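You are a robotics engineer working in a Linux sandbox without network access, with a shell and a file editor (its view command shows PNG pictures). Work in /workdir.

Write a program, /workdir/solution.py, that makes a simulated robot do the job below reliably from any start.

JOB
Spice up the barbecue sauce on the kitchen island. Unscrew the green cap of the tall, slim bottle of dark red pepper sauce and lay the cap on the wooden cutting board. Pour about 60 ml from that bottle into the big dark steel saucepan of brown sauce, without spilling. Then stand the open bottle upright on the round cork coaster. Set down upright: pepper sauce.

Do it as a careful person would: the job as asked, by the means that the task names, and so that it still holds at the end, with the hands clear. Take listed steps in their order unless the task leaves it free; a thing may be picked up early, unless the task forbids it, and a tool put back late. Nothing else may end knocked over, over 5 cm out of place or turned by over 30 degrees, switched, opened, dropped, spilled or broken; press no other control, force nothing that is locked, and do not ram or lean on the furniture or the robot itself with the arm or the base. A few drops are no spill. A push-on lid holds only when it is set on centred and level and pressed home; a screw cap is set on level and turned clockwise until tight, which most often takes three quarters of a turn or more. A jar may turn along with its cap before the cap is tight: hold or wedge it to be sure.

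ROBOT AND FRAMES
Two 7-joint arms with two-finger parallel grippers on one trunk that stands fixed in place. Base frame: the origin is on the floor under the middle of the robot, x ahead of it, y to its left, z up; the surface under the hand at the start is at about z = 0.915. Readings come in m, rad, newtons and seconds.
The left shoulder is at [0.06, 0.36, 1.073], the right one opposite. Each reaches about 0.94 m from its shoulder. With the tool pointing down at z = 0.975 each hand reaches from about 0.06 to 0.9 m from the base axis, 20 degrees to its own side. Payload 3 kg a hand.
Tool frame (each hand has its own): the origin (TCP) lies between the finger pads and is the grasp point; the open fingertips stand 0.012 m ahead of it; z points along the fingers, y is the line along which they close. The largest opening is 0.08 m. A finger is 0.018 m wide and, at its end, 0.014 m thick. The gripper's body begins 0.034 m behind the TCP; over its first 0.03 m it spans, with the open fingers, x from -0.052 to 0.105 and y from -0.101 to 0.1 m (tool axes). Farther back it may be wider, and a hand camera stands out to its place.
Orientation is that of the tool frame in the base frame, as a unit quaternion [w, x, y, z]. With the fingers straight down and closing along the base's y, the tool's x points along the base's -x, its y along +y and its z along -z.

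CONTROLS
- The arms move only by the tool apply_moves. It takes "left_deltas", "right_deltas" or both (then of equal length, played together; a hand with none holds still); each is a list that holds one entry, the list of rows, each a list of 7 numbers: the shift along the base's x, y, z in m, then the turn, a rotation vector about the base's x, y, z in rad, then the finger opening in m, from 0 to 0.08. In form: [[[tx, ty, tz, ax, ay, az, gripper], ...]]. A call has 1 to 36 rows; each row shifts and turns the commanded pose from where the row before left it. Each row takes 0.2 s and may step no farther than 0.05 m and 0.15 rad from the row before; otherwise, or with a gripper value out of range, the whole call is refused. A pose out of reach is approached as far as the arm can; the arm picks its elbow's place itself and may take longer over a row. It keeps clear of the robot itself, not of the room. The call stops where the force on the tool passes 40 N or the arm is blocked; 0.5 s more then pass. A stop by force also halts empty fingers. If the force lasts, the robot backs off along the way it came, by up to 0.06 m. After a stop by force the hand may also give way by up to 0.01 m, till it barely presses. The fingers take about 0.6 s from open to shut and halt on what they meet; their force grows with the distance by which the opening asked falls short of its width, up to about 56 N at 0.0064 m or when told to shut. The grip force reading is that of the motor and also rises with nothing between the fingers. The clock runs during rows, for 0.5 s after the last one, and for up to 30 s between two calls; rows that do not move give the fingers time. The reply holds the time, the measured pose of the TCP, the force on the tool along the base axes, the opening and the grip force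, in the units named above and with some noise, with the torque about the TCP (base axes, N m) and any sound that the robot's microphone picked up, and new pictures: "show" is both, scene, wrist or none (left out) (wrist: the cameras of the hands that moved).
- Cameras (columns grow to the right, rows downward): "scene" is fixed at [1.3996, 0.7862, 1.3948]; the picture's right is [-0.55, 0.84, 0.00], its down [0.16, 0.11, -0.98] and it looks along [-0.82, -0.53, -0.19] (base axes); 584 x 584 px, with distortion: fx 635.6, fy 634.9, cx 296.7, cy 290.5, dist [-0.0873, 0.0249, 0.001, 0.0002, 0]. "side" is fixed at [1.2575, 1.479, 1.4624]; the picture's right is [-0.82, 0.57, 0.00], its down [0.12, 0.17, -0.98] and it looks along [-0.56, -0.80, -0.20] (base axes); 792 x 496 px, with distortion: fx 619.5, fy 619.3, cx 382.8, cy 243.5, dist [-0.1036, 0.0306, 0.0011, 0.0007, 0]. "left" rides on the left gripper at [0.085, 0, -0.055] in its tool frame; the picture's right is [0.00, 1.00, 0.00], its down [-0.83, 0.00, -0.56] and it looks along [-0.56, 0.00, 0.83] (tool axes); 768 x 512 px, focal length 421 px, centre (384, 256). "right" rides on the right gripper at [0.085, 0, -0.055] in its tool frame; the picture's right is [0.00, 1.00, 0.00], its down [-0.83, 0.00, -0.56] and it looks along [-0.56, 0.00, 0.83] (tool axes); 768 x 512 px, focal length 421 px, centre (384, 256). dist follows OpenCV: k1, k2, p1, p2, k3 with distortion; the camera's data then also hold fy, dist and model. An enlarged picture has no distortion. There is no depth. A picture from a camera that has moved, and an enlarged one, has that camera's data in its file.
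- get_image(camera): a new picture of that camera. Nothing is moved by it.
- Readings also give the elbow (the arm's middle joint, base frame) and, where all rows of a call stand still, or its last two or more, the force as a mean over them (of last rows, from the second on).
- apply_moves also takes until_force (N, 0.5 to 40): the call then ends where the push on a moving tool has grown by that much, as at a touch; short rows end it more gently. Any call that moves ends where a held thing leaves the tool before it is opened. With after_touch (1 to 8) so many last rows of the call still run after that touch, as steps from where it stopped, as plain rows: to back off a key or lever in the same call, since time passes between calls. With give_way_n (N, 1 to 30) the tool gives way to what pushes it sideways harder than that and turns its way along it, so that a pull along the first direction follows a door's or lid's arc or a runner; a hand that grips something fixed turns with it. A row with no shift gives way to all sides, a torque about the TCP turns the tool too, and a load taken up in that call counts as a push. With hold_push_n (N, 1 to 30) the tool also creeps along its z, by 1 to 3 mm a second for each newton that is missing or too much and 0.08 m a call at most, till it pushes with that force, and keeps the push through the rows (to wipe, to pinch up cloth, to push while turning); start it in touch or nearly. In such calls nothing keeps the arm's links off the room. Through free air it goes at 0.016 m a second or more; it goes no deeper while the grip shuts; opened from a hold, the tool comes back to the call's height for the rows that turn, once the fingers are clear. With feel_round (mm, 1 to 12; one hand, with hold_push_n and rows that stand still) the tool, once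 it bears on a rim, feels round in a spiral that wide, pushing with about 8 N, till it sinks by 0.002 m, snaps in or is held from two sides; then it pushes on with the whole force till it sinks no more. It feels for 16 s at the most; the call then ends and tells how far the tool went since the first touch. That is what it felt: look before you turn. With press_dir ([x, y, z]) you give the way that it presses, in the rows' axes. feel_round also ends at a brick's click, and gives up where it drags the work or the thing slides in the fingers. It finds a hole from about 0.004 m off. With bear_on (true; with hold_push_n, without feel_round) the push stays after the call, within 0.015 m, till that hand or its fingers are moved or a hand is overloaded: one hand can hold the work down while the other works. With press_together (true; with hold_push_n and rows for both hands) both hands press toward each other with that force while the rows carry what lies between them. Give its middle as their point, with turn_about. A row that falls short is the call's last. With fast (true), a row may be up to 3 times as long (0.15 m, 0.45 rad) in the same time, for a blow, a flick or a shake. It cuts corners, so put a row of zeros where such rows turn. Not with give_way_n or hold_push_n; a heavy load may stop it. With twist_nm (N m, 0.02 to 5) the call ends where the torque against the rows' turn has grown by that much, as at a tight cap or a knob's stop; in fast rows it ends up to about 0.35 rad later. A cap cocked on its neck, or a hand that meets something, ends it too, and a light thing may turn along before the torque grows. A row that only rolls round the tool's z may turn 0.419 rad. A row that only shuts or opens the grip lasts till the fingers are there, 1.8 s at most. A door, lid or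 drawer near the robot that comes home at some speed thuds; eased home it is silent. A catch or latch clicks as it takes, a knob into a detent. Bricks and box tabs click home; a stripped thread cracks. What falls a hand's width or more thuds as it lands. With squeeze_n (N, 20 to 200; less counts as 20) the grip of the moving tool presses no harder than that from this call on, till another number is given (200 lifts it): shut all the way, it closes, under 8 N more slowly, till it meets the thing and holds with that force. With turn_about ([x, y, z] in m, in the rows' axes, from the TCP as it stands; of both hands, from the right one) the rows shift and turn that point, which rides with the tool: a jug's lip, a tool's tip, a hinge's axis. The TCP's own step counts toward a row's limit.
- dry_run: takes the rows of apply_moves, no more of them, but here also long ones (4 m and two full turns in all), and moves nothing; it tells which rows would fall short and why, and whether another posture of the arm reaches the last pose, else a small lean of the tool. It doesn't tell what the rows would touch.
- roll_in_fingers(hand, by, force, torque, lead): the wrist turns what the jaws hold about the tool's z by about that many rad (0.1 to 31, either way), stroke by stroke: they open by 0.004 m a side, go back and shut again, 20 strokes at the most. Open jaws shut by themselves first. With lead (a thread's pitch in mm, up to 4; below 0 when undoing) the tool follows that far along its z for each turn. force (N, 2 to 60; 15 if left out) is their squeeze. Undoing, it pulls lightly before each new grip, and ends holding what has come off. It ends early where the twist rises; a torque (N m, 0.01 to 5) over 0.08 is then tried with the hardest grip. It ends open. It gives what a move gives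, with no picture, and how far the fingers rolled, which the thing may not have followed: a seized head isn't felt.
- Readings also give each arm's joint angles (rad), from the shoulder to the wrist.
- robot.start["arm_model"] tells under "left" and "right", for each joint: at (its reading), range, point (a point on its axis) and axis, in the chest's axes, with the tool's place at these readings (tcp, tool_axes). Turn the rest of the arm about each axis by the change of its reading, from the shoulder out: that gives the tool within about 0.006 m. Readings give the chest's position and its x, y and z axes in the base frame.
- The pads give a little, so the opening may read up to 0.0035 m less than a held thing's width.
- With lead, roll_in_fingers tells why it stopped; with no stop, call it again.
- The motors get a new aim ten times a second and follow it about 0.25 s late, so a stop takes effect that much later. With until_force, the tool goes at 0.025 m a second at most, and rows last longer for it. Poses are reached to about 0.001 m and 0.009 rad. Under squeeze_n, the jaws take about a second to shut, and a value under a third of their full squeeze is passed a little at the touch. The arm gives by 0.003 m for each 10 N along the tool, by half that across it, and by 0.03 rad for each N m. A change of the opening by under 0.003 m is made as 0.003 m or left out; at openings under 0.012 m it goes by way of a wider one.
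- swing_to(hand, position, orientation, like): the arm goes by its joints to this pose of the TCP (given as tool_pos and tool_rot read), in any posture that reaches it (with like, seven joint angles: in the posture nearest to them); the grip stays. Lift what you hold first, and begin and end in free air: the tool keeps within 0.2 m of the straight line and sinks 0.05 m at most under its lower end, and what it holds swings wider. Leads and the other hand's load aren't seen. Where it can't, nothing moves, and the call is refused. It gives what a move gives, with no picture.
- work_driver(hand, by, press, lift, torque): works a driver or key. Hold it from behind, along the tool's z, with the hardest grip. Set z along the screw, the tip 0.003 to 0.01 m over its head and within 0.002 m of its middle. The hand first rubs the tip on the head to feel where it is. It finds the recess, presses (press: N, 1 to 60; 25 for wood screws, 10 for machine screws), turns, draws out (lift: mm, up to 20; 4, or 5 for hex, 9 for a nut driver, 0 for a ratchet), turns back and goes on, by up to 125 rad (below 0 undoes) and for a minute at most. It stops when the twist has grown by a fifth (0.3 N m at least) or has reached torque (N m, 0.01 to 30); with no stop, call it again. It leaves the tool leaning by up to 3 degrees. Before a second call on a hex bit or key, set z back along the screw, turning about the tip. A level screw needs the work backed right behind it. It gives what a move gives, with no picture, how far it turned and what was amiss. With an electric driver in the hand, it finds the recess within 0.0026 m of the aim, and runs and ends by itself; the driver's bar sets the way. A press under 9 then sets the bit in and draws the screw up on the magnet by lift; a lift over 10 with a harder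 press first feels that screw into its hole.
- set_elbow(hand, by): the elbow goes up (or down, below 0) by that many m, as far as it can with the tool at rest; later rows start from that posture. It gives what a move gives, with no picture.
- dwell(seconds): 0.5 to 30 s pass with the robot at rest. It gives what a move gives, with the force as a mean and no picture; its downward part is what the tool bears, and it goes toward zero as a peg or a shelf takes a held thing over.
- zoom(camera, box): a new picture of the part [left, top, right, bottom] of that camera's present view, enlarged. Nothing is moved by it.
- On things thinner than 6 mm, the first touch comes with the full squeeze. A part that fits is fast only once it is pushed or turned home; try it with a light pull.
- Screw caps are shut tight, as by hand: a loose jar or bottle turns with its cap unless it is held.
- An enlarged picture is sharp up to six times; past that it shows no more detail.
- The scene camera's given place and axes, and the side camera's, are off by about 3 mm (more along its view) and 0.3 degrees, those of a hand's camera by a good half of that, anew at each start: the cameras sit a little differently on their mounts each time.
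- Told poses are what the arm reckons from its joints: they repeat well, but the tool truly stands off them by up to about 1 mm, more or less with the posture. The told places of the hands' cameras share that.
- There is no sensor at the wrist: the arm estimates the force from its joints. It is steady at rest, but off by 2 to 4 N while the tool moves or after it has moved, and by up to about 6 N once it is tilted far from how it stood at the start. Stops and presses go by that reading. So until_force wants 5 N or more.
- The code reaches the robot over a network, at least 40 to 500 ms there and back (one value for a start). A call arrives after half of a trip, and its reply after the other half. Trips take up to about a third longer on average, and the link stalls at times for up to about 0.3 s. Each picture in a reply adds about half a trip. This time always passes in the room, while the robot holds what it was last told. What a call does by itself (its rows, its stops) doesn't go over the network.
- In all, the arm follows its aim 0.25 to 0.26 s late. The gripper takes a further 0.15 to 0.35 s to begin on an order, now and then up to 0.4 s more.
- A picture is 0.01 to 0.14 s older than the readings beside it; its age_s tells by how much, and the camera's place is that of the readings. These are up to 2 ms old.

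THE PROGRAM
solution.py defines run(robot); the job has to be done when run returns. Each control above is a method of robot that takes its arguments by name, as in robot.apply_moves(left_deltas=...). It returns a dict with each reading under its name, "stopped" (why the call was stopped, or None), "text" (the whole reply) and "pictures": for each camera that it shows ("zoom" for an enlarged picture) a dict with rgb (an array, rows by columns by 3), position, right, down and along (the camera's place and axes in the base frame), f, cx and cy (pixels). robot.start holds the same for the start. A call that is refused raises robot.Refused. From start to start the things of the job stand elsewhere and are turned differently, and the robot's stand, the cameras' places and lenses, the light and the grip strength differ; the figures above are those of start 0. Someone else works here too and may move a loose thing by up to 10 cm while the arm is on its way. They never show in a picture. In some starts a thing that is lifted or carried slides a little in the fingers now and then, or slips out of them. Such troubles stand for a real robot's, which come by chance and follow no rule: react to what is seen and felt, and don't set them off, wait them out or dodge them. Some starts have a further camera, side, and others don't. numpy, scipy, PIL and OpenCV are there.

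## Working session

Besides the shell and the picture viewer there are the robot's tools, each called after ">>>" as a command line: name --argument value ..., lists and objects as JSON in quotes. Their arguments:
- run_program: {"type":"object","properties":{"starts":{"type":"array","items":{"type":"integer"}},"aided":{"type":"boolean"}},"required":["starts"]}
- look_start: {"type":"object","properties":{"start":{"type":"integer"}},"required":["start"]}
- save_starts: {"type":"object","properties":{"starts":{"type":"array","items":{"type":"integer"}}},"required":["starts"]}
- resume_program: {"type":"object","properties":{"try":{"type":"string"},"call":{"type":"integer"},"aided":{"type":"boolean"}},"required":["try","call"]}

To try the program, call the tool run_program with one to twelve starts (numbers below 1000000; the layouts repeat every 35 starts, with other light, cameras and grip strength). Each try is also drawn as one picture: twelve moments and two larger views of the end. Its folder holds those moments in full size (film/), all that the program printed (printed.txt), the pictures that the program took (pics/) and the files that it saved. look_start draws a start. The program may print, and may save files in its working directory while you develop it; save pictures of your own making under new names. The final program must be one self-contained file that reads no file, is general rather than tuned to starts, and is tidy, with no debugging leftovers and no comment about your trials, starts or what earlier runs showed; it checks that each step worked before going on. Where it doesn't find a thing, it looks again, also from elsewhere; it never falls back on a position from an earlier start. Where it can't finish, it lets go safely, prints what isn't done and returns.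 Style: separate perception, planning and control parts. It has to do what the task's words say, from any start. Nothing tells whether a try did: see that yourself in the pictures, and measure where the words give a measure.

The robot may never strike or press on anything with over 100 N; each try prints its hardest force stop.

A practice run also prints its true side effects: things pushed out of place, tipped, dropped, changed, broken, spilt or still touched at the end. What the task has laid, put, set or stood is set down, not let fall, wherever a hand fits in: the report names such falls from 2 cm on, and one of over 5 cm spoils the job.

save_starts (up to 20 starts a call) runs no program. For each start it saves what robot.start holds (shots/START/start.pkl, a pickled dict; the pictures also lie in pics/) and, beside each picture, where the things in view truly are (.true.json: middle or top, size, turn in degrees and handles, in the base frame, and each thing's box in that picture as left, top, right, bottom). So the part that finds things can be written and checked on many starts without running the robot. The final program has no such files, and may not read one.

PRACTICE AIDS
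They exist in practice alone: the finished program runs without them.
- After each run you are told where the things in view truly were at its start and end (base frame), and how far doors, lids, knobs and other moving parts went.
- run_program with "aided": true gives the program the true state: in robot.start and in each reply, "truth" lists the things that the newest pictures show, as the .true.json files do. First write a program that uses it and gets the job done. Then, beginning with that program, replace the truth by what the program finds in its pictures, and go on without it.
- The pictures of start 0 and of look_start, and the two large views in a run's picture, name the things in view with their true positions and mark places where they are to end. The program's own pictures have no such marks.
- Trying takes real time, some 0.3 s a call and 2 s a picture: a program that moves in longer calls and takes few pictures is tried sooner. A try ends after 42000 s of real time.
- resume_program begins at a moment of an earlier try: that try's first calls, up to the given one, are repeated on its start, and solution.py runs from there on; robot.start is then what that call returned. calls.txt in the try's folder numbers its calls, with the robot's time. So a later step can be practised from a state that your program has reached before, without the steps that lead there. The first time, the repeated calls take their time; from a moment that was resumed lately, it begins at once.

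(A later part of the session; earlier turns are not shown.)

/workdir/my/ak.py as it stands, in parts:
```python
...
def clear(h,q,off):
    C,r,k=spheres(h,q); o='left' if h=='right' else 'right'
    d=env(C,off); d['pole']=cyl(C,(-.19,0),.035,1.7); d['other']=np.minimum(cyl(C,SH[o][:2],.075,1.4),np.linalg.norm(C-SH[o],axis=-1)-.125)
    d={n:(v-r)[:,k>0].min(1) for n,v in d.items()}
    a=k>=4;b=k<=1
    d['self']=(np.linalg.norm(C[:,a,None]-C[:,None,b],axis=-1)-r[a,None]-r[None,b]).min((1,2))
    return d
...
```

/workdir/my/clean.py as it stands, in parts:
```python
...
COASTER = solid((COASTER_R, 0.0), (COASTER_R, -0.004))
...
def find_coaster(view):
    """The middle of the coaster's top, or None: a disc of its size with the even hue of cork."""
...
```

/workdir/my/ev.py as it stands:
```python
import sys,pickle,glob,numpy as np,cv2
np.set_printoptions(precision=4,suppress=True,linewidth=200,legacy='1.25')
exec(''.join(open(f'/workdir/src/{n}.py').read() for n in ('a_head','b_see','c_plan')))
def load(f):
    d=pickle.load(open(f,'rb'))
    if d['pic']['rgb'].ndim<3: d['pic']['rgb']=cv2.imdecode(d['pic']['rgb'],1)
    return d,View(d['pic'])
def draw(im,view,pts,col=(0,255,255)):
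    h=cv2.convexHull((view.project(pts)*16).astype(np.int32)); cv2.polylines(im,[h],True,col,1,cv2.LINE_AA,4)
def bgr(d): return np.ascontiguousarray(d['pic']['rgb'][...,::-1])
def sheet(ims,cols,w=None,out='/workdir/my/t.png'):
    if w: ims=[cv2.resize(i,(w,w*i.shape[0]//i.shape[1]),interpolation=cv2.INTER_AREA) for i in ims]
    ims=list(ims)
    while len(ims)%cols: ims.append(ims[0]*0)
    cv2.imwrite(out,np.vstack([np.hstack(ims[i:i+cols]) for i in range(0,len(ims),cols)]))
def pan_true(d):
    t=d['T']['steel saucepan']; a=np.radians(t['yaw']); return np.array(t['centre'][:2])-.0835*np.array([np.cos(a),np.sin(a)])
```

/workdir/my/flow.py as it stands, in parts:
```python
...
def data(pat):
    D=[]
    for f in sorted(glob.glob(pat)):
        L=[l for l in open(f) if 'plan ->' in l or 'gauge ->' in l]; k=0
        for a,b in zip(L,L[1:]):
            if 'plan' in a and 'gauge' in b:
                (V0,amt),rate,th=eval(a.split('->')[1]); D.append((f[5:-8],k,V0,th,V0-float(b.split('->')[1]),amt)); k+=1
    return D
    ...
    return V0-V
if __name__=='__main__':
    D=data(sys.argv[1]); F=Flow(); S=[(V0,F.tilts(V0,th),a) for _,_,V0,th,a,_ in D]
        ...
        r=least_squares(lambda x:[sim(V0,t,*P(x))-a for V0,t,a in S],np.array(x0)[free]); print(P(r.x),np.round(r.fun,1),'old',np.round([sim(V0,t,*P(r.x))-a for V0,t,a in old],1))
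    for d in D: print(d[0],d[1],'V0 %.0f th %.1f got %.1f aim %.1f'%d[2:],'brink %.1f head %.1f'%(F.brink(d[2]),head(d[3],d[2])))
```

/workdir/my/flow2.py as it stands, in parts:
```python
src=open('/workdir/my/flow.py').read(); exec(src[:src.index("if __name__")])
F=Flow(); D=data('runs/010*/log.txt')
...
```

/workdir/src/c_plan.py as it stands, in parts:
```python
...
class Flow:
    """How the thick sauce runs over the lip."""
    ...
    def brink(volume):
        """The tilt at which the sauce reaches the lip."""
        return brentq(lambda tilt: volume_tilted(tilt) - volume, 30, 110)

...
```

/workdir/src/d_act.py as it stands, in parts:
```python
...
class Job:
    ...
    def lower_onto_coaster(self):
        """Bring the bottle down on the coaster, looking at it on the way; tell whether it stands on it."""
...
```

>>> run_program --starts '[0,4,7,8,9,10,11,12]' --aided true

```text
start 0: the program ran to its end; ended at 241 s after 108 calls; force stops 0; side effects: pepper sauce is still touched; picture: runs/011_start0/film.png
truly, at the start (base frame, m): pepper sauce bottle middle [0.255, -0.039, 1.041], turned 90.0 degrees; wooden cutting board middle [0.438, 0.299, 0.926], turned 90.0 degrees; steel saucepan middle [0.353, 0.333, 1.011], turned -169.0 degrees; cork coaster middle [0.375, -0.33, 0.919], turned 53.0 degrees; cookbook cover middle [0.501, -0.361, 1.047], turned to 0.0 degrees (shut 0.0, open 175.0); first chapters of the cookbook middle [0.496, -0.362, 1.046], turned to 0.0 degrees (shut 0.0, open 165.0); banded bunch of collard greens middle [0.413, -0.539, 1.115], turned 90.0 degrees; cookbook middle [0.488, -0.363, 1.052], turned 93.0 degrees; lid middle [0.363, -0.037, 1.127], turned 94.0 degrees; lid middle [0.255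, -0.039, 1.156], turned 90.0 degrees; tomato middle [0.541, 0.121, 0.97]; honey dipper middle [0.578, -0.24, 0.962], turned 88.0 degrees; glass measuring jug middle [0.411, -0.16, 0.978], turned 95.0 degrees; wooden spoon middle [0.426, 0.143, 0.944], turned -157.0 degrees; pig-shaped vase middle [0.387, -0.56, 1.03], turned 128.0 degrees; honey ramekin middle [0.608, -0.245, 0.941], turned 90.0 degrees
truly, at the end (base frame, m): pepper sauce bottle middle [0.601, 0.391, 1.261], turned 124.0 degrees; wooden cutting board middle [0.438, 0.299, 0.926], turned 90.0 degrees; steel saucepan middle [0.353, 0.333, 1.011], turned -169.0 degrees; cork coaster middle [0.375, -0.33, 0.919], turned 53.0 degrees; lid middle [0.363, -0.037, 1.127], turned 94.0 degrees; teaspoon middle [0.641, 0.307, 0.955], turned -124.0 degrees; mustard ramekin middle [0.656, 0.327, 0.941], turned 90.0 degrees; red spatula middle [0.478, 0.49, 0.944], turned 180.0 degrees; whiskey bottle middle [0.363, -0.037, 1.025], turned 94.0 degrees; lid middle [0.326, 0.164, 0.952], turned -32.0 degrees; tomato middle [0.541, 0.121, 0.97]; wooden spoon middle [0.426, 0.143, 0.944], turned -157.0 degrees; glass measuring jug middle [0.411, -0.16, 0.978], turned 95.0 degrees
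truly, parts that move: cookbook cover turns from 0 (shut) to 175 (open) degrees: 0 at the start, 0 to 0 on the way, 0 at the end; first chapters of the cookbook turns from 0 (shut) to 165 (open) degrees: 0 at the start, 0 to 0 on the way, 0 at the end
Not finished: only 56 ml were poured

start 4: the program ran to its end; ended at 236 s after 108 calls; force stops 0; side effects: pepper sauce is still touched; picture: runs/011_start4/film.png
truly, at the start (base frame, m): pepper sauce bottle middle [0.268, -0.158, 1.041], turned -171.0 degrees; wooden cutting board middle [0.438, 0.299, 0.926], turned 90.0 degrees; steel saucepan middle [0.353, 0.333, 1.011], turned -169.0 degrees; cork coaster middle [0.379, -0.338, 0.919], turned -76.0 degrees; banded bunch of collard greens middle [0.413, -0.539, 1.115], turned 90.0 degrees; lid middle [0.268, -0.158, 1.156], turned -171.0 degrees; cookbook middle [0.488, -0.363, 1.052], turned 93.0 degrees; lid middle [0.363, -0.037, 1.127], turned 94.0 degrees; first chapters of the cookbook middle [0.496, -0.362, 1.046], turned to 0.0 degrees (shut 0.0, open 165.0); cookbook cover middle [0.501, -0.36, 1.047], turned to 0.0 degrees (shut 0.0, open 175.0); pig-shaped vase middle [0.387, -0.56, 1.03], turned 128.0 degrees; glass measuring jug middle [0.411, -0.16, 0.978], turned 95.0 degrees; honey dipper middle [0.578, -0.239, 0.962], turned 88.0 degrees; whiskey bottle middle [0.363, -0.037, 1.025], turned 94.0 degrees; honey ramekin middle [0.609, -0.244, 0.941], turned 90.0 degrees; spice tin lid middle [0.275, -0.55, 0.921], turned 90.0 degrees
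truly, at the end (base frame, m): pepper sauce bottle middle [0.573, 0.38, 1.242], turned -141.0 degrees; wooden cutting board middle [0.438, 0.299, 0.926], turned 90.0 degrees; steel saucepan middle [0.353, 0.333, 1.011], turned -169.0 degrees; cork coaster middle [0.379, -0.338, 0.919], turned -76.0 degrees; lid middle [0.363, -0.037, 1.127], turned 94.0 degrees; teaspoon middle [0.641, 0.307, 0.955], turned -124.0 degrees; mustard ramekin middle [0.655, 0.327, 0.941], turned 90.0 degrees; red spatula middle [0.478, 0.49, 0.944], turned 180.0 degrees; whiskey bottle middle [0.363, -0.037, 1.025], turned 94.0 degrees; tomato middle [0.541, 0.121, 0.97]; lid middle [0.329, 0.166, 0.952], turned 66.0 degrees; wooden spoon middle [0.426, 0.143, 0.944], turned -157.0 degrees; glass measuring jug middle [0.411, -0.16, 0.978], turned 95.0 degrees; paper towel roll middle [0.51, 0.606, 0.855], turned 90.0 degrees
truly, parts that move: first chapters of the cookbook turns from 0 (shut) to 165 (open) degrees: 0 at the start, 0 to 0 on the way, 0 at the end; cookbook cover turns from 0 (shut) to 175 (open) degrees: 0 at the start, 0 to 0 on the way, 0 at the end
Not finished: only 55 ml were poured

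start 7: the program ran to its end; ended at 276 s after 126 calls; force stops 0; side effects: pepper sauce is still touched; picture: runs/011_start7/film.png
truly, at the start (base frame, m): pepper sauce bottle middle [0.298, -0.049, 1.041], turned 24.0 degrees; wooden cutting board middle [0.488, 0.349, 0.926], turned 90.0 degrees; steel saucepan middle [0.403, 0.383, 1.011], turned -169.0 degrees; cork coaster middle [0.334, -0.265, 0.919], turned -167.0 degrees; lid middle [0.298, -0.049, 1.156], turned 24.0 degrees; lid middle [0.413, 0.013, 1.127], turned 94.0 degrees; cookbook middle [0.538, -0.313, 1.052], turned 93.0 degrees; cookbook cover middle [0.551, -0.311, 1.047], turned to 0.0 degrees (shut 0.0, open 175.0); first chapters of the cookbook middle [0.546, -0.312, 1.046], turned to 0.0 degrees (shut 0.0, open 165.0); tomato middle [0.591, 0.171, 0.97]; banded bunch of collard greens middle [0.463, -0.489, 1.115], turned 90.0 degrees; wooden spoon middle [0.476, 0.193, 0.944], turned -157.0 degrees; glass measuring jug middle [0.461, -0.11, 0.978], turned 95.0 degrees; whiskey bottle middle [0.413, 0.013, 1.025], turned 94.0 degrees
truly, at the end (base frame, m): pepper sauce bottle middle [0.646, 0.44, 1.26], turned 60.0 degrees; wooden cutting board middle [0.488, 0.349, 0.926], turned 90.0 degrees; steel saucepan middle [0.403, 0.383, 1.011], turned -169.0 degrees; cork coaster middle [0.334, -0.265, 0.919], turned -167.0 degrees; lid middle [0.413, 0.013, 1.127], turned 94.0 degrees; teaspoon middle [0.691, 0.357, 0.955], turned -124.0 degrees; mustard ramekin middle [0.706, 0.377, 0.941], turned 90.0 degrees; red spatula middle [0.528, 0.54, 0.944], turned 180.0 degrees; whiskey bottle middle [0.413, 0.013, 1.025], turned 94.0 degrees; tomato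 middle [0.591, 0.171, 0.97]; lid middle [0.375, 0.217, 0.952], turned -95.0 degrees; wooden spoon middle [0.476, 0.193, 0.944], turned -157.0 degrees; glass measuring jug middle [0.461, -0.11, 0.978], turned 95.0 degrees
truly, parts that move: cookbook cover turns from 0 (shut) to 175 (open) degrees: 0 at the start, 0 to 0 on the way, 0 at the end; first chapters of the cookbook turns from 0 (shut) to 165 (open) degrees: 0 at the start, 0 to 0 on the way, 0 at the end
Not finished: only 56 ml were poured

start 8: the program ran to its end; ended at 17 s after 9 calls; force stops 0; side effects: none; picture: runs/011_start8/film.png
truly, at the start (base frame, m): pepper sauce bottle middle [0.397, -0.108, 1.041], turned -155.0 degrees; wooden cutting board middle [0.588, 0.249, 0.926], turned 90.0 degrees; steel saucepan middle [0.503, 0.283, 1.011], turned -169.0 degrees; cork coaster middle [0.473, -0.354, 0.919], turned 84.0 degrees; lid middle [0.397, -0.108, 1.156], turned -155.0 degrees; lid middle [0.513, -0.087, 1.127], turned 94.0 degrees; wooden spoon middle [0.576, 0.093, 0.944], turned -157.0 degrees; banded bunch of collard greens middle [0.563, -0.589, 1.115], turned 90.0 degrees; tomato middle [0.691, 0.071, 0.97]; cookbook middle [0.638, -0.413, 1.052], turned 93.0 degrees; first chapters of the cookbook middle [0.646, -0.412, 1.046], turned to 0.0 degrees (shut 0.0, open 165.0); cookbook cover middle [0.651, -0.411, 1.047], turned to 0.0 degrees (shut 0.0, open 175.0); whiskey bottle middle [0.513, -0.087, 1.025], turned 94.0 degrees; glass measuring jug middle [0.561, -0.21, 0.978], turned 95.0 degrees
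truly, at the end (base frame, m): pepper sauce bottle middle [0.397, -0.108, 1.041], turned -155.0 degrees; wooden cutting board middle [0.588, 0.249, 0.926], turned 90.0 degrees; steel saucepan middle [0.503, 0.283, 1.011], turned -169.0 degrees; cork coaster middle [0.473, -0.354, 0.919], turned 84.0 degrees; lid middle [0.397, -0.108, 1.156], turned -155.0 degrees; lid middle [0.513, -0.087, 1.127], turned 94.0 degrees; banded bunch of collard greens middle [0.563, -0.589, 1.115], turned 90.0 degrees; cookbook middle [0.638, -0.413, 1.052], turned 93.0 degrees; first chapters of the cookbook middle [0.646, -0.412, 1.046], turned to 0.0 degrees (shut 0.0, open 165.0); cookbook cover middle [0.651, -0.411, 1.047], turned to 0.0 degrees (shut 0.0, open 175.0); glass measuring jug middle [0.561, -0.21, 0.978], turned 95.0 degrees; whiskey bottle middle [0.513, -0.087, 1.025], turned 94.0 degrees
truly, parts that move: first chapters of the cookbook turns from 0 (shut) to 165 (open) degrees: 0 at the start, 0 to 0 on the way, 0 at the end; cookbook cover turns from 0 (shut) to 175 (open) degrees: 0 at the start, 0 to 0 on the way, 0 at the end
Not finished: the cutting board wasn't found

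start 9: the program ran to its end; ended at 288 s after 131 calls; force stops 0; side effects: none; picture: runs/011_start9/film.png
truly, at the start (base frame, m): pepper sauce bottle middle [0.255, 0.011, 1.041], turned 90.0 degrees; wooden cutting board middle [0.438, 0.349, 0.926], turned 90.0 degrees; steel saucepan middle [0.353, 0.383, 1.011], turned -169.0 degrees; cork coaster middle [0.344, -0.296, 0.919], turned 103.0 degrees; lid middle [0.363, 0.013, 1.127], turned 94.0 degrees; lid middle [0.255, 0.011, 1.156], turned 90.0 degrees; cookbook cover middle [0.501, -0.31, 1.047], turned to 0.0 degrees (shut 0.0, open 175.0); first chapters of the cookbook middle [0.496, -0.312, 1.046], turned to 0.0 degrees (shut 0.0, open 165.0); cookbook middle [0.488, -0.313, 1.052], turned 93.0 degrees; banded bunch of collard greens middle [0.413, -0.489, 1.115], turned 90.0 degrees; glass measuring jug middle [0.411, -0.11, 0.978], turned 95.0 degrees; whiskey bottle middle [0.363, 0.013, 1.025], turned 94.0 degrees; tomato middle [0.541, 0.171, 0.97]; honey dipper middle [0.578, -0.189, 0.962], turned 88.0 degrees; wooden spoon middle [0.426, 0.193, 0.944], turned -157.0 degrees
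truly, at the end (base frame, m): pepper sauce bottle middle [0.346, -0.298, 1.05], turned 56.0 degrees; wooden cutting board middle [0.438, 0.349, 0.926], turned 90.0 degrees; steel saucepan middle [0.353, 0.383, 1.011], turned -169.0 degrees; cork coaster middle [0.344, -0.296, 0.919], turned 103.0 degrees; lid middle [0.363, 0.013, 1.127], turned 94.0 degrees; banded bunch of collard greens middle [0.413, -0.489, 1.115], turned 90.0 degrees; cookbook middle [0.488, -0.313, 1.052], turned 93.0 degrees; first chapters of the cookbook middle [0.496, -0.312, 1.046], turned to 0.0 degrees (shut 0.0, open 165.0); cookbook cover middle [0.501, -0.31, 1.047], turned to 0.0 degrees (shut 0.0, open 175.0); whiskey bottle middle [0.363, 0.013, 1.025], turned 94.0 degrees; tomato middle [0.541, 0.171, 0.97]; pig-shaped vase middle [0.387, -0.51, 1.03], turned 128.0 degrees; wooden spoon middle [0.426, 0.193, 0.944], turned -157.0 degrees; lid middle [0.327, 0.214, 0.952], turned -32.0 degrees; empty ramekin middle [0.532, 0.046, 0.941], turned 90.0 degrees; glass measuring jug middle [0.411, -0.11, 0.978], turned 95.0 degrees
truly, parts that move: cookbook cover turns from 0 (shut) to 175 (open) degrees: 0 at the start, 0 to 0 on the way, 0 at the end; first chapters of the cookbook turns from 0 (shut) to 165 (open) degrees: 0 at the start, 0 to 0 on the way, 0 at the end
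Poured 61 ml.

start 10: the program ran to its end; ended at 282 s after 123 calls; force stops 0; side effects: pepper sauce is still touched; picture: runs/011_start10/film.png
truly, at the start (base frame, m): pepper sauce bottle middle [0.326, -0.1, 1.041], turned 44.0 degrees; wooden cutting board middle [0.488, 0.349, 0.926], turned 90.0 degrees; steel saucepan middle [0.403, 0.383, 1.011], turned -169.0 degrees; cork coaster middle [0.383, -0.266, 0.919], turned -52.0 degrees; lid middle [0.413, 0.013, 1.127], turned 94.0 degrees; lid middle [0.326, -0.1, 1.156], turned 44.0 degrees; banded bunch of collard greens middle [0.463, -0.489, 1.115], turned 90.0 degrees; cookbook middle [0.538, -0.313, 1.052], turned 93.0 degrees; cookbook cover middle [0.551, -0.31, 1.047], turned to 0.0 degrees (shut 0.0, open 175.0); first chapters of the cookbook middle [0.546, -0.312, 1.046], turned to 0.0 degrees (shut 0.0, open 165.0); whiskey bottle middle [0.413, 0.013, 1.025], turned 94.0 degrees; tomato middle [0.591, 0.171, 0.97]; wooden spoon middle [0.476, 0.193, 0.944], turned -157.0 degrees; glass measuring jug middle [0.461, -0.11, 0.978], turned 95.0 degrees; empty ramekin middle [0.582, 0.046, 0.941], turned 90.0 degrees; honey dipper middle [0.628, -0.189, 0.962], turned 88.0 degrees
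truly, at the end (base frame, m): pepper sauce bottle middle [0.382, -0.269, 1.297], turned 15.0 degrees; wooden cutting board middle [0.488, 0.349, 0.926], turned 90.0 degrees; steel saucepan middle [0.403, 0.383, 1.011], turned -169.0 degrees; cork coaster middle [0.383, -0.266, 0.919], turned -52.0 degrees; lid middle [0.413, 0.013, 1.127], turned 94.0 degrees; whiskey bottle middle [0.413, 0.013, 1.025], turned 94.0 degrees; banded bunch of collard greens middle [0.463, -0.489, 1.115], turned 90.0 degrees; lid middle [0.378, 0.215, 0.952], turned -75.0 degrees; wooden spoon middle [0.476, 0.193, 0.944], turned -157.0 degrees; tomato middle [0.591, 0.171, 0.97]; glass measuring jug middle [0.461, -0.11, 0.978], turned 95.0 degrees; empty ramekin middle [0.582, 0.046, 0.941], turned 90.0 degrees; cookbook middle [0.538, -0.313, 1.052], turned 93.0 degrees; first chapters of the cookbook middle [0.546, -0.312, 1.046], turned to 0.0 degrees (shut 0.0, open 165.0); cookbook cover middle [0.551, -0.31, 1.047], turned to 0.0 degrees (shut 0.0, open 175.0); salt ramekin middle [0.602, -0.082, 0.941], turned 90.0 degrees
truly, parts that move: cookbook cover turns from 0 (shut) to 175 (open) degrees: 0 at the start, 0 to 0 on the way, 0 at the end; first chapters of the cookbook turns from 0 (shut) to 165 (open) degrees: 0 at the start, 0 to 0 on the way, 0 at the end
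Poured 57 ml.
Not finished: the bottle couldn't be set down on the coaster

start 11: the program ran to its end; ended at 266 s after 108 calls; force stops 0; side effects: pepper sauce is still touched; picture: runs/011_start11/film.png
truly, at the start (base frame, m): pepper sauce bottle middle [0.255, -0.117, 1.041], turned 4.0 degrees; wooden cutting board middle [0.438, 0.299, 0.926], turned 90.0 degrees; steel saucepan middle [0.353, 0.333, 1.011], turned -169.0 degrees; cork coaster middle [0.322, -0.312, 0.919], turned 160.0 degrees; banded bunch of collard greens middle [0.413, -0.539, 1.115], turned 90.0 degrees; lid middle [0.363, -0.037, 1.127], turned 94.0 degrees; cookbook cover middle [0.501, -0.36, 1.047], turned to 0.0 degrees (shut 0.0, open 175.0); first chapters of the cookbook middle [0.496, -0.362, 1.046], turned to 0.0 degrees (shut 0.0, open 165.0); cookbook middle [0.488, -0.363, 1.052], turned 93.0 degrees; lid middle [0.255, -0.117, 1.156], turned 4.0 degrees; tomato middle [0.541, 0.121, 0.97]; whiskey bottle middle [0.363, -0.037, 1.025], turned 94.0 degrees; pig-shaped vase middle [0.387, -0.56, 1.03], turned 128.0 degrees; wooden spoon middle [0.426, 0.143, 0.944], turned -157.0 degrees; empty ramekin middle [0.532, -0.004, 0.941], turned 90.0 degrees; glass measuring jug middle [0.411, -0.16, 0.978], turned 95.0 degrees
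truly, at the end (base frame, m): pepper sauce bottle middle [0.592, 0.388, 1.265], turned 38.0 degrees; wooden cutting board middle [0.438, 0.299, 0.926], turned 90.0 degrees; steel saucepan middle [0.353, 0.333, 1.011], turned -169.0 degrees; cork coaster middle [0.322, -0.312, 0.919], turned 160.0 degrees; lid middle [0.363, -0.037, 1.127], turned 94.0 degrees; teaspoon middle [0.641, 0.307, 0.955], turned -124.0 degrees; mustard ramekin middle [0.655, 0.327, 0.941], turned 90.0 degrees; red spatula middle [0.478, 0.49, 0.944], turned 180.0 degrees; whiskey bottle middle [0.363, -0.037, 1.025], turned 94.0 degrees; lid middle [0.325, 0.162, 0.952], turned -119.0 degrees; tomato middle [0.541, 0.121, 0.97]; wooden spoon middle [0.426, 0.143, 0.944], turned -157.0 degrees; glass measuring jug middle [0.411, -0.16, 0.978], turned 95.0 degrees
truly, parts that move: cookbook cover turns from 0 (shut) to 175 (open) degrees: 0 at the start, 0 to 0 on the way, 0 at the end; first chapters of the cookbook turns from 0 (shut) to 165 (open) degrees: 0 at the start, 0 to 0 on the way, 0 at the end
Not finished: only 56 ml were poured

start 12: the program ran to its end; ended at 239 s after 101 calls; force stops 0; side effects: none; picture: runs/011_start12/film.png
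truly, at the start (base frame, m): pepper sauce bottle middle [0.243, -0.172, 1.041], turned -76.0 degrees; wooden cutting board middle [0.438, 0.349, 0.926], turned 90.0 degrees; steel saucepan middle [0.353, 0.383, 1.011], turned -169.0 degrees; cork coaster middle [0.348, -0.313, 0.919], turned -88.0 degrees; lid middle [0.363, 0.013, 1.127], turned 94.0 degrees; banded bunch of collard greens middle [0.413, -0.489, 1.115], turned 90.0 degrees; lid middle [0.243, -0.172, 1.156], turned -76.0 degrees; cookbook middle [0.488, -0.313, 1.052], turned 93.0 degrees; first chapters of the cookbook middle [0.496, -0.312, 1.046], turned to 0.0 degrees (shut 0.0, open 165.0); cookbook cover middle [0.501, -0.311, 1.047], turned to 0.0 degrees (shut 0.0, open 175.0); whiskey bottle middle [0.363, 0.013, 1.025], turned 94.0 degrees; pig-shaped vase middle [0.387, -0.51, 1.03], turned 128.0 degrees; glass measuring jug middle [0.411, -0.11, 0.978], turned 95.0 degrees; tomato middle [0.541, 0.171, 0.97]; empty ramekin middle [0.532, 0.046, 0.941], turned 90.0 degrees; wooden spoon middle [0.426, 0.193, 0.944], turned -157.0 degrees
truly, at the end (base frame, m): pepper sauce bottle middle [0.349, -0.309, 1.049], turned -107.0 degrees; wooden cutting board middle [0.438, 0.349, 0.926], turned 90.0 degrees; steel saucepan middle [0.353, 0.383, 1.011], turned -169.0 degrees; cork coaster middle [0.348, -0.313, 0.919], turned -88.0 degrees; lid middle [0.363, 0.013, 1.127], turned 94.0 degrees; banded bunch of collard greens middle [0.413, -0.489, 1.115], turned 90.0 degrees; cookbook middle [0.488, -0.313, 1.052], turned 93.0 degrees; first chapters of the cookbook middle [0.496, -0.312, 1.046], turned to 0.0 degrees (shut 0.0, open 165.0); cookbook cover middle [0.501, -0.311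, 1.047], turned to 0.0 degrees (shut 0.0, open 175.0); whiskey bottle middle [0.363, 0.013, 1.025], turned 94.0 degrees; pig-shaped vase middle [0.387, -0.51, 1.03], turned 128.0 degrees; tomato middle [0.541, 0.171, 0.97]; wooden spoon middle [0.426, 0.193, 0.944], turned -157.0 degrees; empty ramekin middle [0.532, 0.046, 0.941], turned 90.0 degrees; lid middle [0.324, 0.217, 0.952], turned 162.0 degrees; glass measuring jug middle [0.411, -0.11, 0.978], turned 95.0 degrees
truly, parts that move: first chapters of the cookbook turns from 0 (shut) to 165 (open) degrees: 0 at the start, 0 to 0 on the way, 0 at the end; cookbook cover turns from 0 (shut) to 175 (open) degrees: 0 at the start, 0 to 0 on the way, 0 at the end
Poured 57 ml.
```

```bash
cd /workdir && cat > my/fl.py <<'E'
src=open('/workdir/my/flow.py').read(); exec(src[:src.index("if __name__")])
F=Flow()
for d in data(sys.argv[1]): print(d[0],d[1],'V0 %.0f th %.1f got %.1f aim %.1f'%d[2:],'over %.1f overend %.1f'%(d[3]-F.brink(d[2]),d[3]-F.brink(d[2]-d[4])))
E
python my/fl.py 'runs/011*/log.txt'; grep -h "MOVED\|END" runs/011*/log.txt; cut -c1-200 runs/011_start8/log.txt; grep -A100 "pass_to_right" runs/011_start10/log.txt | cut -c1-220 | head -70
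```

```text
011_start0 0 V0 335 th 83.8 got 31.6 aim 33.0 over 4.0 overend 2.4
011_start0 1 V0 304 th 84.2 got 16.0 aim 22.7 over 2.8 overend 2.1
011_start0 2 V0 288 th 83.9 got 2.8 aim 12.4 over 1.8 overend 1.7
011_start0 3 V0 285 th 83.7 got 0.9 aim 9.6 over 1.5 overend 1.5
011_start0 4 V0 284 th 83.8 got -0.4 aim 10.5 over 1.6 overend 1.6
011_start0 5 V0 285 th 84.1 got 2.5 aim 13.7 over 1.9 overend 1.8
011_start0 6 V0 282 th 84.2 got 2.8 aim 13.2 over 1.9 overend 1.8
011_start10 0 V0 310 th 84.8 got 39.3 aim 33.0 over 3.7 overend 2.1
011_start10 1 V0 271 th 84.9 got 16.6 aim 16.5 over 2.2 overend 1.6
011_start10 2 V0 254 th 84.2 got 1.1 aim 4.1 over 0.8 overend 0.8
011_start11 0 V0 312 th 84.7 got 27.9 aim 33.0 over 3.7 overend 2.5
011_start11 1 V0 284 th 85.2 got 17.7 aim 25.7 over 3.0 overend 2.3
011_start11 2 V0 267 th 84.9 got 3.1 aim 14.4 over 2.0 overend 1.9
011_start11 3 V0 264 th 84.7 got 3.1 aim 11.3 over 1.7 overend 1.6
011_start11 4 V0 261 th 84.6 got 1.8 aim 9.8 over 1.5 overend 1.4
011_start11 5 V0 259 th 84.7 got 1.3 aim 9.5 over 1.5 overend 1.5
011_start11 6 V0 257 th 84.7 got 1.4 aim 10.2 over 1.5 overend 1.4
011_start12 0 V0 353 th 83.1 got 40.0 aim 33.0 over 4.5 overend 2.1
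011_start12 1 V0 313 th 83.3 got 15.4 aim 16.0 over 2.3 overend 1.6
011_start12 2 V0 297 th 82.6 got 2.1 aim 4.7 over 0.9 overend 0.8
011_start4 0 V0 334 th 83.8 got 37.3 aim 33.0 over 4.0 overend 2.2
011_start4 1 V0 297 th 84.1 got 14.1 aim 18.2 over 2.4 overend 1.8
011_start4 2 V0 283 th 83.7 got -5.0 aim 8.6 over 1.4 overend 1.6
011_start4 3 V0 288 th 84.0 got 2.2 aim 13.6 over 1.9 overend 1.8
011_start4 4 V0 285 th 84.0 got 2.9 aim 13.7 over 1.9 overend 1.8
011_start4 5 V0 283 th 84.1 got 1.7 aim 12.8 over 1.8 overend 1.7
011_start4 6 V0 281 th 84.2 got 2.0 aim 13.6 over 1.9 overend 1.8
011_start7 0 V0 311 th 84.7 got 30.4 aim 33.0 over 3.7 overend 2.4
011_start7 1 V0 281 th 85.1 got 21.2 aim 23.6 over 2.8 overend 2.0
011_start7 2 V0 260 th 84.5 got -0.5 aim 8.4 over 1.3 overend 1.3
011_start7 3 V0 260 th 84.5 got 2.0 aim 8.9 over 1.4 overend 1.3
011_start7 4 V0 258 th 84.5 got 0.1 aim 8.3 over 1.3 overend 1.3
011_start7 5 V0 258 th 84.7 got 0.7 aim 10.3 over 1.5 overend 1.5
011_start7 6 V0 258 th 84.9 got 2.1 aim 12.2 over 1.7 overend 1.6
011_start9 0 V0 307 th 85.0 got 37.2 aim 33.0 over 3.7 overend 2.2
011_start9 1 V0 269 th 85.1 got 13.2 aim 18.2 over 2.3 overend 1.8
011_start9 2 V0 256 th 84.8 got 5.0 aim 9.5 over 1.5 overend 1.3
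011_start9 3 V0 251 th 84.4 got 1.1 aim 4.6 over 0.9 overend 0.9
011_start9 4 V0 250 th 84.3 got -0.2 aim 4.2 over 0.8 overend 0.8
011_start9 5 V0 250 th 84.5 got -0.1 aim 5.5 over 1.0 overend 1.0
011_start9 6 V0 250 th 84.7 got 5.2 aim 7.5 over 1.2 overend 1.0
END bottle-coaster [226. 721. 342.] tilt 1 cap-board [-112. -135.   26.] tilt 0
END bottle-coaster [ -1.  -3. 378.] tilt 0 cap-board [-110. -134.   26.] tilt 0
END bottle-coaster [270. 700. 346.] tilt 1 cap-board [-113. -137.   26.] tilt 0
END bottle-coaster [  1.   4. 130.] tilt 0 cap-board [-114. -132.   26.] tilt 0
END bottle-coaster [194. 718. 323.] tilt 0 cap-board [-109. -133.   26.] tilt 0
END bottle-coaster [312. 705. 341.] tilt 0 cap-board [-113. -132.   26.] tilt 0
END bottle-coaster [-76. 246. 122.] tilt 0 cap-board [-191. -357.  230.] tilt 0
END bottle-coaster [  2.  -2. 131.] tilt 0 cap-board [-111. -135.   26.] tilt 0
#1    2.8 survey apply l p[0.3997, 0.2796, 1.3993] q[0.24, -0.22, -0.04, 1.4, 0.08, 2.31, 0.24] F[0.6, 1.8, 1.5] w0.08 g0.1 
   #2 pic1 left survey bottle [0.397, -0.108, 1.041] tilt 0 inhand [-121. -386.  339.] cap [ -82. -387.  231.] t0
       find_board -> Board(middle=array([0.584, 0.25 , 0.937]), yaw=0, support=0.4349527171790713)
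#3    8.9 survey apply l p[0.5364, 0.2585, 1.3986] q[0.19, 0.45, -0.04, 0.46, 0.11, 2.53, 0.23] F[-0.9, 0.9, 2.1] w0.08 g0.1  left hand out of reach, approached as far as the arm can: row 8 (row 8: th
#4   10.3 survey apply l p[0.5345, 0.2433, 1.3972] q[0.21, 0.45, -0.02, 0.47, 0.12, 2.53, 0.27] F[-2.4, 1.7, 1.3] w0.08 g0.1  left hand out of reach, approached as far as the arm can: row 2 (row 2: th
#5   12.9 survey apply l p[0.4851, 0.3832, 1.3968] q[0.18, 0.02, -0.23, 1.12, -0.01, 2.31, -0.06] F[-1.9, 0.3, 0.6] w0.08 g0.0 
#6   15.0 survey apply l p[0.416, 0.3235, 1.3967] q[0.24, -0.22, -0.12, 1.4, 0.01, 2.26, 0.13] F[0.4, 1.2, 0.8] w0.08 g0.1 
END bottle-coaster [-76. 246. 122.] tilt 0 cap-board [-191. -357.  230.] tilt 0
#74  191.8 pass_to_right apply r p[0.3799, -0.0496, 1.4548] q[0.26, -0.04, 0.49, 1.05, 0.02, 2.12, 0.76] F[0.1, 1.1, 0.6] w0.08 g0.0 
#75  198.5 pass_to_right apply l p[0.3821, -0.0489, 1.2713] q[0.45, -0.3, 0.08, 2.31, 1.67, 1.43, 1.12] F[0.0, -0.3, 0.3] w0.0573 g45.7 
   #76 pic25 left pass_to_right.foot_in_left.gauge bottle [0.381, -0.052, 1.297] tilt 0 inhand [26.  0.  3.] cap [-319.   94. -248.] t0
       find_sleeve -> Fit(values=array([ 0.3787, -0.0521,  1.349 ]), support=0.75)
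       find_sauce_surface -> Fit(values=array([ 0.3799, -0.0509,  1.2804]), support=0.484375)
       gauge -> 253.7169302917652
#77  200.3 pass_to_right apply r p[0.3798, -0.0499, 1.455] q[0.26, -0.04, 0.49, 1.05, 0.02, 2.12, 0.76] F[-0.8, 0.8, 1.5] w0.08 g0.0 
   #78 pic26 right pass_to_right bottle [0.381, -0.052, 1.297] tilt 0 inhand [ -1.  -2. 158.] cap [  2. 264. 504.] t0
       find_green -> [ 0.3819 -0.0532  1.17  ]
#79  201.9 pass_to_right.grip_from_above apply r p[0.3818, -0.0527, 1.4451] q[0.24, -0.08, 0.47, 1.13, 0.04, 2.08, 0.73] F[-1.6, 2.3, 3.3] w0.08 g0.0 
   #80 pic27 right pass_to_right.grip_from_above bottle [0.381, -0.052, 1.297] tilt 0 inhand [  1.   0. 148.] cap [  3. 267. 494.] t0
       find_green -> [ 0.3816 -0.0532  1.1701]
#81  205.3 pass_to_right.grip_from_above apply r p[0.3815, -0.0533, 1.3986] q[0.23, -0.21, 0.43, 1.41, 0.09, 1.92, 0.68] F[-1.7, 0.0, 2.0] w0.08 g0.0 
   #82 pic28 right pass_to_right.grip_from_above bottle [0.381, -0.052, 1.297] tilt 0 inhand [  1.   1. 102.] cap [  4. 267. 447.] t0
       find_green -> None
#83  207.8 pass_to_right.grip_from_above apply r p[0.3816, -0.0533, 1.3985] q[0.23, -0.21, 0.43, 1.42, 0.1, 1.92, 0.68] F[-1.8, 1.2, 1.9] w0.0279 g47.0 
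#84  210.0 pass_to_right apply l p[0.3823, -0.0494, 1.271] q[0.45, -0.29, 0.08, 2.31, 1.66, 1.43, 1.13] F[0.0, -1.7, 0.8] w0.08 g0.1 
#85  212.1 pass_to_right apply l p[0.4342, 0.0922, 1.2714] q[0.3, -0.29, -0.15, 2.3, 1.45, 1.74, 1.13] F[-0.4, -0.9, -0.4] w0.08 g0.2 
#86  214.8 stand_bottle.lower_onto_coaster apply r p[0.3645, -0.1403, 1.4] q[0.12, -0.42, 0.33, 1.61, 0.15, 1.94, 1.0] F[-0.1, 1.2, 1.3] w0.0279 g46.3 
   #87 pic29 right stand_bottle.lower_onto_coaster bottle [0.364, -0.139, 1.299] tilt 0 inhand [  1.   1. 101.] cap [164. 314. 449.] t0
       find_coaster -> [ 0.3816 -0.2694  0.923 ]
#88  219.8 stand_bottle.lower_onto_coaster apply r p[0.3816, -0.2694, 1.2008] q[0.08, -0.72, 0.14, 2.39, 0.09, 1.47, 0.7] F[-0.5, -0.1, 2.5] w0.0279 g47.0 
   #89 pic30 right stand_bottle.lower_onto_coaster bottle [0.381, -0.269, 1.1] tilt 0 inhand [  0.  -0. 101.] cap [244. 417. 250.] t0
       find_coaster -> [ 0.3805 -0.2675  0.923 ]
#90  221.8 stand_bottle.lower_onto_coaster apply r p[0.3805, -0.2674, 1.1691] q[0.09, -0.73, 0.15, 2.47, 0.1, 1.4, 0.7] F[-0.6, 1.7, 1.1] w0.0279 g47.1 
   #91 pic31 right stand_bottle.lower_onto_coaster bottle [0.38, -0.267, 1.068] tilt 0 inhand [  0.   0. 101.] cap [243. 416. 219.] t0
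       find_coaster -> None
#92  226.0 stand_bottle.lower_onto_coaster apply r p[0.382, -0.2696, 1.3992] q[0.06, -0.51, 0.13, 1.7, 0.07, 1.95, 0.72] F[-1.2, 1.4, -1.2] w0.0279 g47.2 
#93  228.3 stand_bottle.lower_onto_coaster apply r p[0.3613, -0.1378, 1.3994] q[0.1, -0.43, 0.34, 1.61, 0.16, 1.94, 1.0] F[-0.8, -1.4, -0.8] w0.0279 g47.2 
   #94 pic32 right stand_bottle.lower_onto_coaster bottle [0.361, -0.137, 1.298] tilt 0 inhand [  0.   0. 101.] cap [160. 313. 448.] t0
       find_coaster -> [ 0.3819 -0.2699  0.923 ]
#95  233.5 stand_bottle.lower_onto_coaster apply r p[0.3829, -0.27, 1.2004] q[0.07, -0.72, 0.15, 2.39, 0.1, 1.47, 0.69] F[-0.4, 1.3, 1.8] w0.0279 g47.1 
   #96 pic33 right stand_bottle.lower_onto_coaster bottle [0.383, -0.269, 1.099] tilt 0 inhand [ -0.   1. 101.] cap [246. 417. 250.] t0
       find_coaster -> [ 0.3803 -0.2678  0.923 ]
#97  235.5 stand_bottle.lower_onto_coaster apply r p[0.3812, -0.2677, 1.1686] q[0.07, -0.73, 0.16, 2.47, 0.11, 1.4, 0.69] F[0.8, 0.4, 1.6] w0.0279 g47.1 
   #98 pic34 right stand_bottle.lower_onto_coaster bottle [0.381, -0.267, 1.067] tilt 0 inhand [  0.   0. 102.] cap [243. 416. 218.] t0
       find_coaster -> None
#99  239.8 stand_bottle.lower_onto_coaster apply r p[0.3821, -0.2704, 1.3994] q[0.04, -0.51, 0.13, 1.7, 0.07, 1.95, 0.71] F[-1.3, 0.6, -1.1] w0.0279 g47.4 
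#100  242.1 stand_bottle.lower_onto_coaster apply r p[0.3607, -0.1381, 1.3994] q[0.09, -0.44, 0.35, 1.61, 0.16, 1.94, 0.99] F[0.0, 0.1, -1.0] w0.0279 g47.2 
   #101 pic35 right stand_bottle.lower_onto_coaster bottle [0.36, -0.137, 1.298] tilt 0 inhand [  1.   1. 101.] cap [160. 314. 448.] t0
       find_coaster -> [ 0.3822 -0.2698  0.923 ]
#102  247.0 stand_bottle.lower_onto_coaster apply r p[0.3825, -0.2701, 1.2004] q[0.05, -0.72, 0.15, 2.39, 0.11, 1.47, 0.68] F[-1.1, 1.0, 1.4] w0.0279 g46.9 
   #103 pic36 right stand_bottle.lower_onto_coaster bottle [0.382, -0.27, 1.099] tilt 0 inhand [  0.  -0. 101.] cap [245. 418. 250.] t0
       find_coaster -> [ 0.3807 -0.2676  0.923 ]
#104  249.0 stand_bottle.lower_onto_coaster apply r p[0.3807, -0.2678, 1.1686] q[0.06, -0.73, 0.17, 2.48, 0.12, 1.4, 0.69] F[-1.0, 0.6, 0.9] w0.0279 g47.0 
   #105 pic37 right stand_bottle.lower_onto_coaster bottle [0.38, -0.267, 1.067] tilt 0 inhand [  1.   0. 102.] cap [243. 416. 218.] t0
       find_coaster -> [ 0.7795 -0.5492  0.923 ]
#106  253.3 stand_bottle.lower_onto_coaster apply r p[0.3832, -0.27, 1.3988] q[0.03, -0.51, 0.14, 1.7, 0.08, 1.95, 0.7] F[0.0, 1.0, -1.6] w0.0279 g47.0 
#107  255.6 stand_bottle.lower_onto_coaster apply r p[0.3607, -0.1379, 1.3995] q[0.08, -0.44, 0.36, 1.61, 0.16, 1.94, 0.99] F[0.1, 0.9, -0.6] w0.0279 g47.5 
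   #108 pic38 right stand_bottle.lower_onto_coaster bottle [0.36, -0.137, 1.298] tilt 0 inhand [  1.   0. 102.] cap [160. 314. 448.] t0
       find_coaster -> [ 0.3824 -0.2697  0.923 ]
#109  260.6 stand_bottle.lower_onto_coaster apply r p[0.3829, -0.2696, 1.1997] q[0.07, -0.72, 0.14, 2.39, 0.1, 1.47, 0.69] F[-0.3, 0.9, 0.7] w0.0279 g47.5 
   #110 pic39 right stand_bottle.lower_onto_coaster bottle [0.382, -0.269, 1.098] tilt 0 inhand [  1.  -0. 102.] cap [246. 417. 249.] t0
       find_coaster -> [ 0.3804 -0.2676  0.923 ]
#111  262.6 stand_bottle.lower_onto_coaster apply r p[0.3803, -0.2683, 1.168] q[0.07, -0.73, 0.15, 2.48, 0.11, 1.4, 0.69] F[-1.2, 0.1, 2.0] w0.0279 g46.5 
   #112 pic40 right stand_bottle.lower_onto_coaster bottle [0.38, -0.268, 1.067] tilt 0 inhand [ -0.   0. 101.] cap [243. 417. 217.] t0
       find_coaster -> None
#113  266.8 stand_bottle.lower_onto_coaster apply r p[0.383, -0.2702, 1.3985] q[0.04, -0.51, 0.13, 1.7, 0.07, 1.95, 0.71] F[-0.9, 0.1, -1.2] w0.0279 g47.1 
#114  269.1 stand_bottle.lower_onto_coaster apply r p[0.3613, -0.1372, 1.3993] q[0.09, -0.43, 0.35, 1.61, 0.16, 1.94, 0.99] F[-0.5, -0.5, -0.7] w0.0279 g47.6 
   #115 pic41 right stand_bottle.lower_onto_coaster bottle [0.361, -0.136, 1.298] tilt 0 inhand [  0.   1. 101.] cap [160. 313. 448.] t0
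       find_coaster -> [ 0.3821 -0.2701  0.923 ]
#116  274.2 stand_bottle.lower_onto_coaster apply r p[0.3826, -0.2696, 1.1995] q[0.06, -0.72, 0.15, 2.39, 0.1, 1.47, 0.69] F[-0.3, 1.4, 1.6] w0.0279 g47.3 
   #117 pic42 right stand_bottle.lower_onto_coaster bottle [0.383, -0.269, 1.098] tilt 0 inhand [ -0.   1. 101.] cap [245. 417. 249.] t0
       find_coaster -> [ 0.3806 -0.2676  0.923 ]
#118  276.2 stand_bottle.lower_onto_coaster apply r p[0.3808, -0.2671, 1.167] q[0.06, -0.73, 0.16, 2.48, 0.12, 1.39, 0.69] F[-0.4, 0.5, 2.6] w0.0279 g47.3 
   #119 pic43 right stand_bottle.lower_onto_coaster bottle [0.381, -0.266, 1.066] tilt 0 inhand [ -0.   1. 101.] cap [243. 416. 216.] t0
       find_coaster -> [ 0.778  -0.5496  0.923 ]
#120  280.4 stand_bottle.lower_onto_coaster apply r p[0.3833, -0.2697, 1.3985] q[0.03, -0.51, 0.14, 1.7, 0.08, 1.95, 0.71] F[-1.0, 0.4, -2.6] w0.0279 g47.1 
END bottle-coaster [ -1.  -3. 378.] tilt 0 cap-board [-110. -134.   26.] tilt 0
```

```bash
cd /workdir && cat > my/t11.py <<'E'
exec(open('/workdir/my/ev.py').read())
_f=fit_outlines; sup=[]
def fit_outlines(*a,**k):
    r=_f(*a,**k); sup.append((np.round(r.values[:2],2).tolist(),round(float(r.support),2))); return r
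ims=[]
for f in ['runs/011_start10/d_%d_stand_bottle.lower_onto_coaster.pkl'%i for i in (29,30,31,37)]:
    d,v=load(f); sup.clear(); r=find_coaster(v); im=bgr(d); print(f,r,sup)
    if r is not None: draw(im,v,r+COASTER)
    ims.append(im)
sheet(ims,2)
E
python my/t11.py; grep -h "reach" runs/011_start8/log.txt
```

```text
runs/011_start10/d_29_stand_bottle.lower_onto_coaster.pkl [ 0.3816 -0.2694  0.923 ] [([0.38, -0.27], 0.76)]
runs/011_start10/d_30_stand_bottle.lower_onto_coaster.pkl [ 0.3805 -0.2675  0.923 ] [([0.38, -0.27], 0.63), ([0.83, -0.58], 0.32), ([0.55, -0.51], 0.29)]
runs/011_start10/d_31_stand_bottle.lower_onto_coaster.pkl None [([0.78, -0.55], 0.4)]
runs/011_start10/d_37_stand_bottle.lower_onto_coaster.pkl [ 0.7795 -0.5492  0.923 ] [([0.8, -0.26], 0.2), ([0.78, -0.55], 0.44)]
#3    8.9 survey apply l p[0.5364, 0.2585, 1.3986] q[0.19, 0.45, -0.04, 0.46, 0.11, 2.53, 0.23] F[-0.9, 0.9, 2.1] w0.08 g0.1  left hand out of reach, approached as far as the arm can: row 8 (row 8: the arm is stretched; short by 0.014 m and 0.0 rad)
#4   10.3 survey apply l p[0.5345, 0.2433, 1.3972] q[0.21, 0.45, -0.02, 0.47, 0.12, 2.53, 0.27] F[-2.4, 1.7, 1.3] w0.08 g0.1  left hand out of reach, approached as far as the arm can: row 2 (row 2: the arm is stretched; short by 0.016 m and 0.0 rad)
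```

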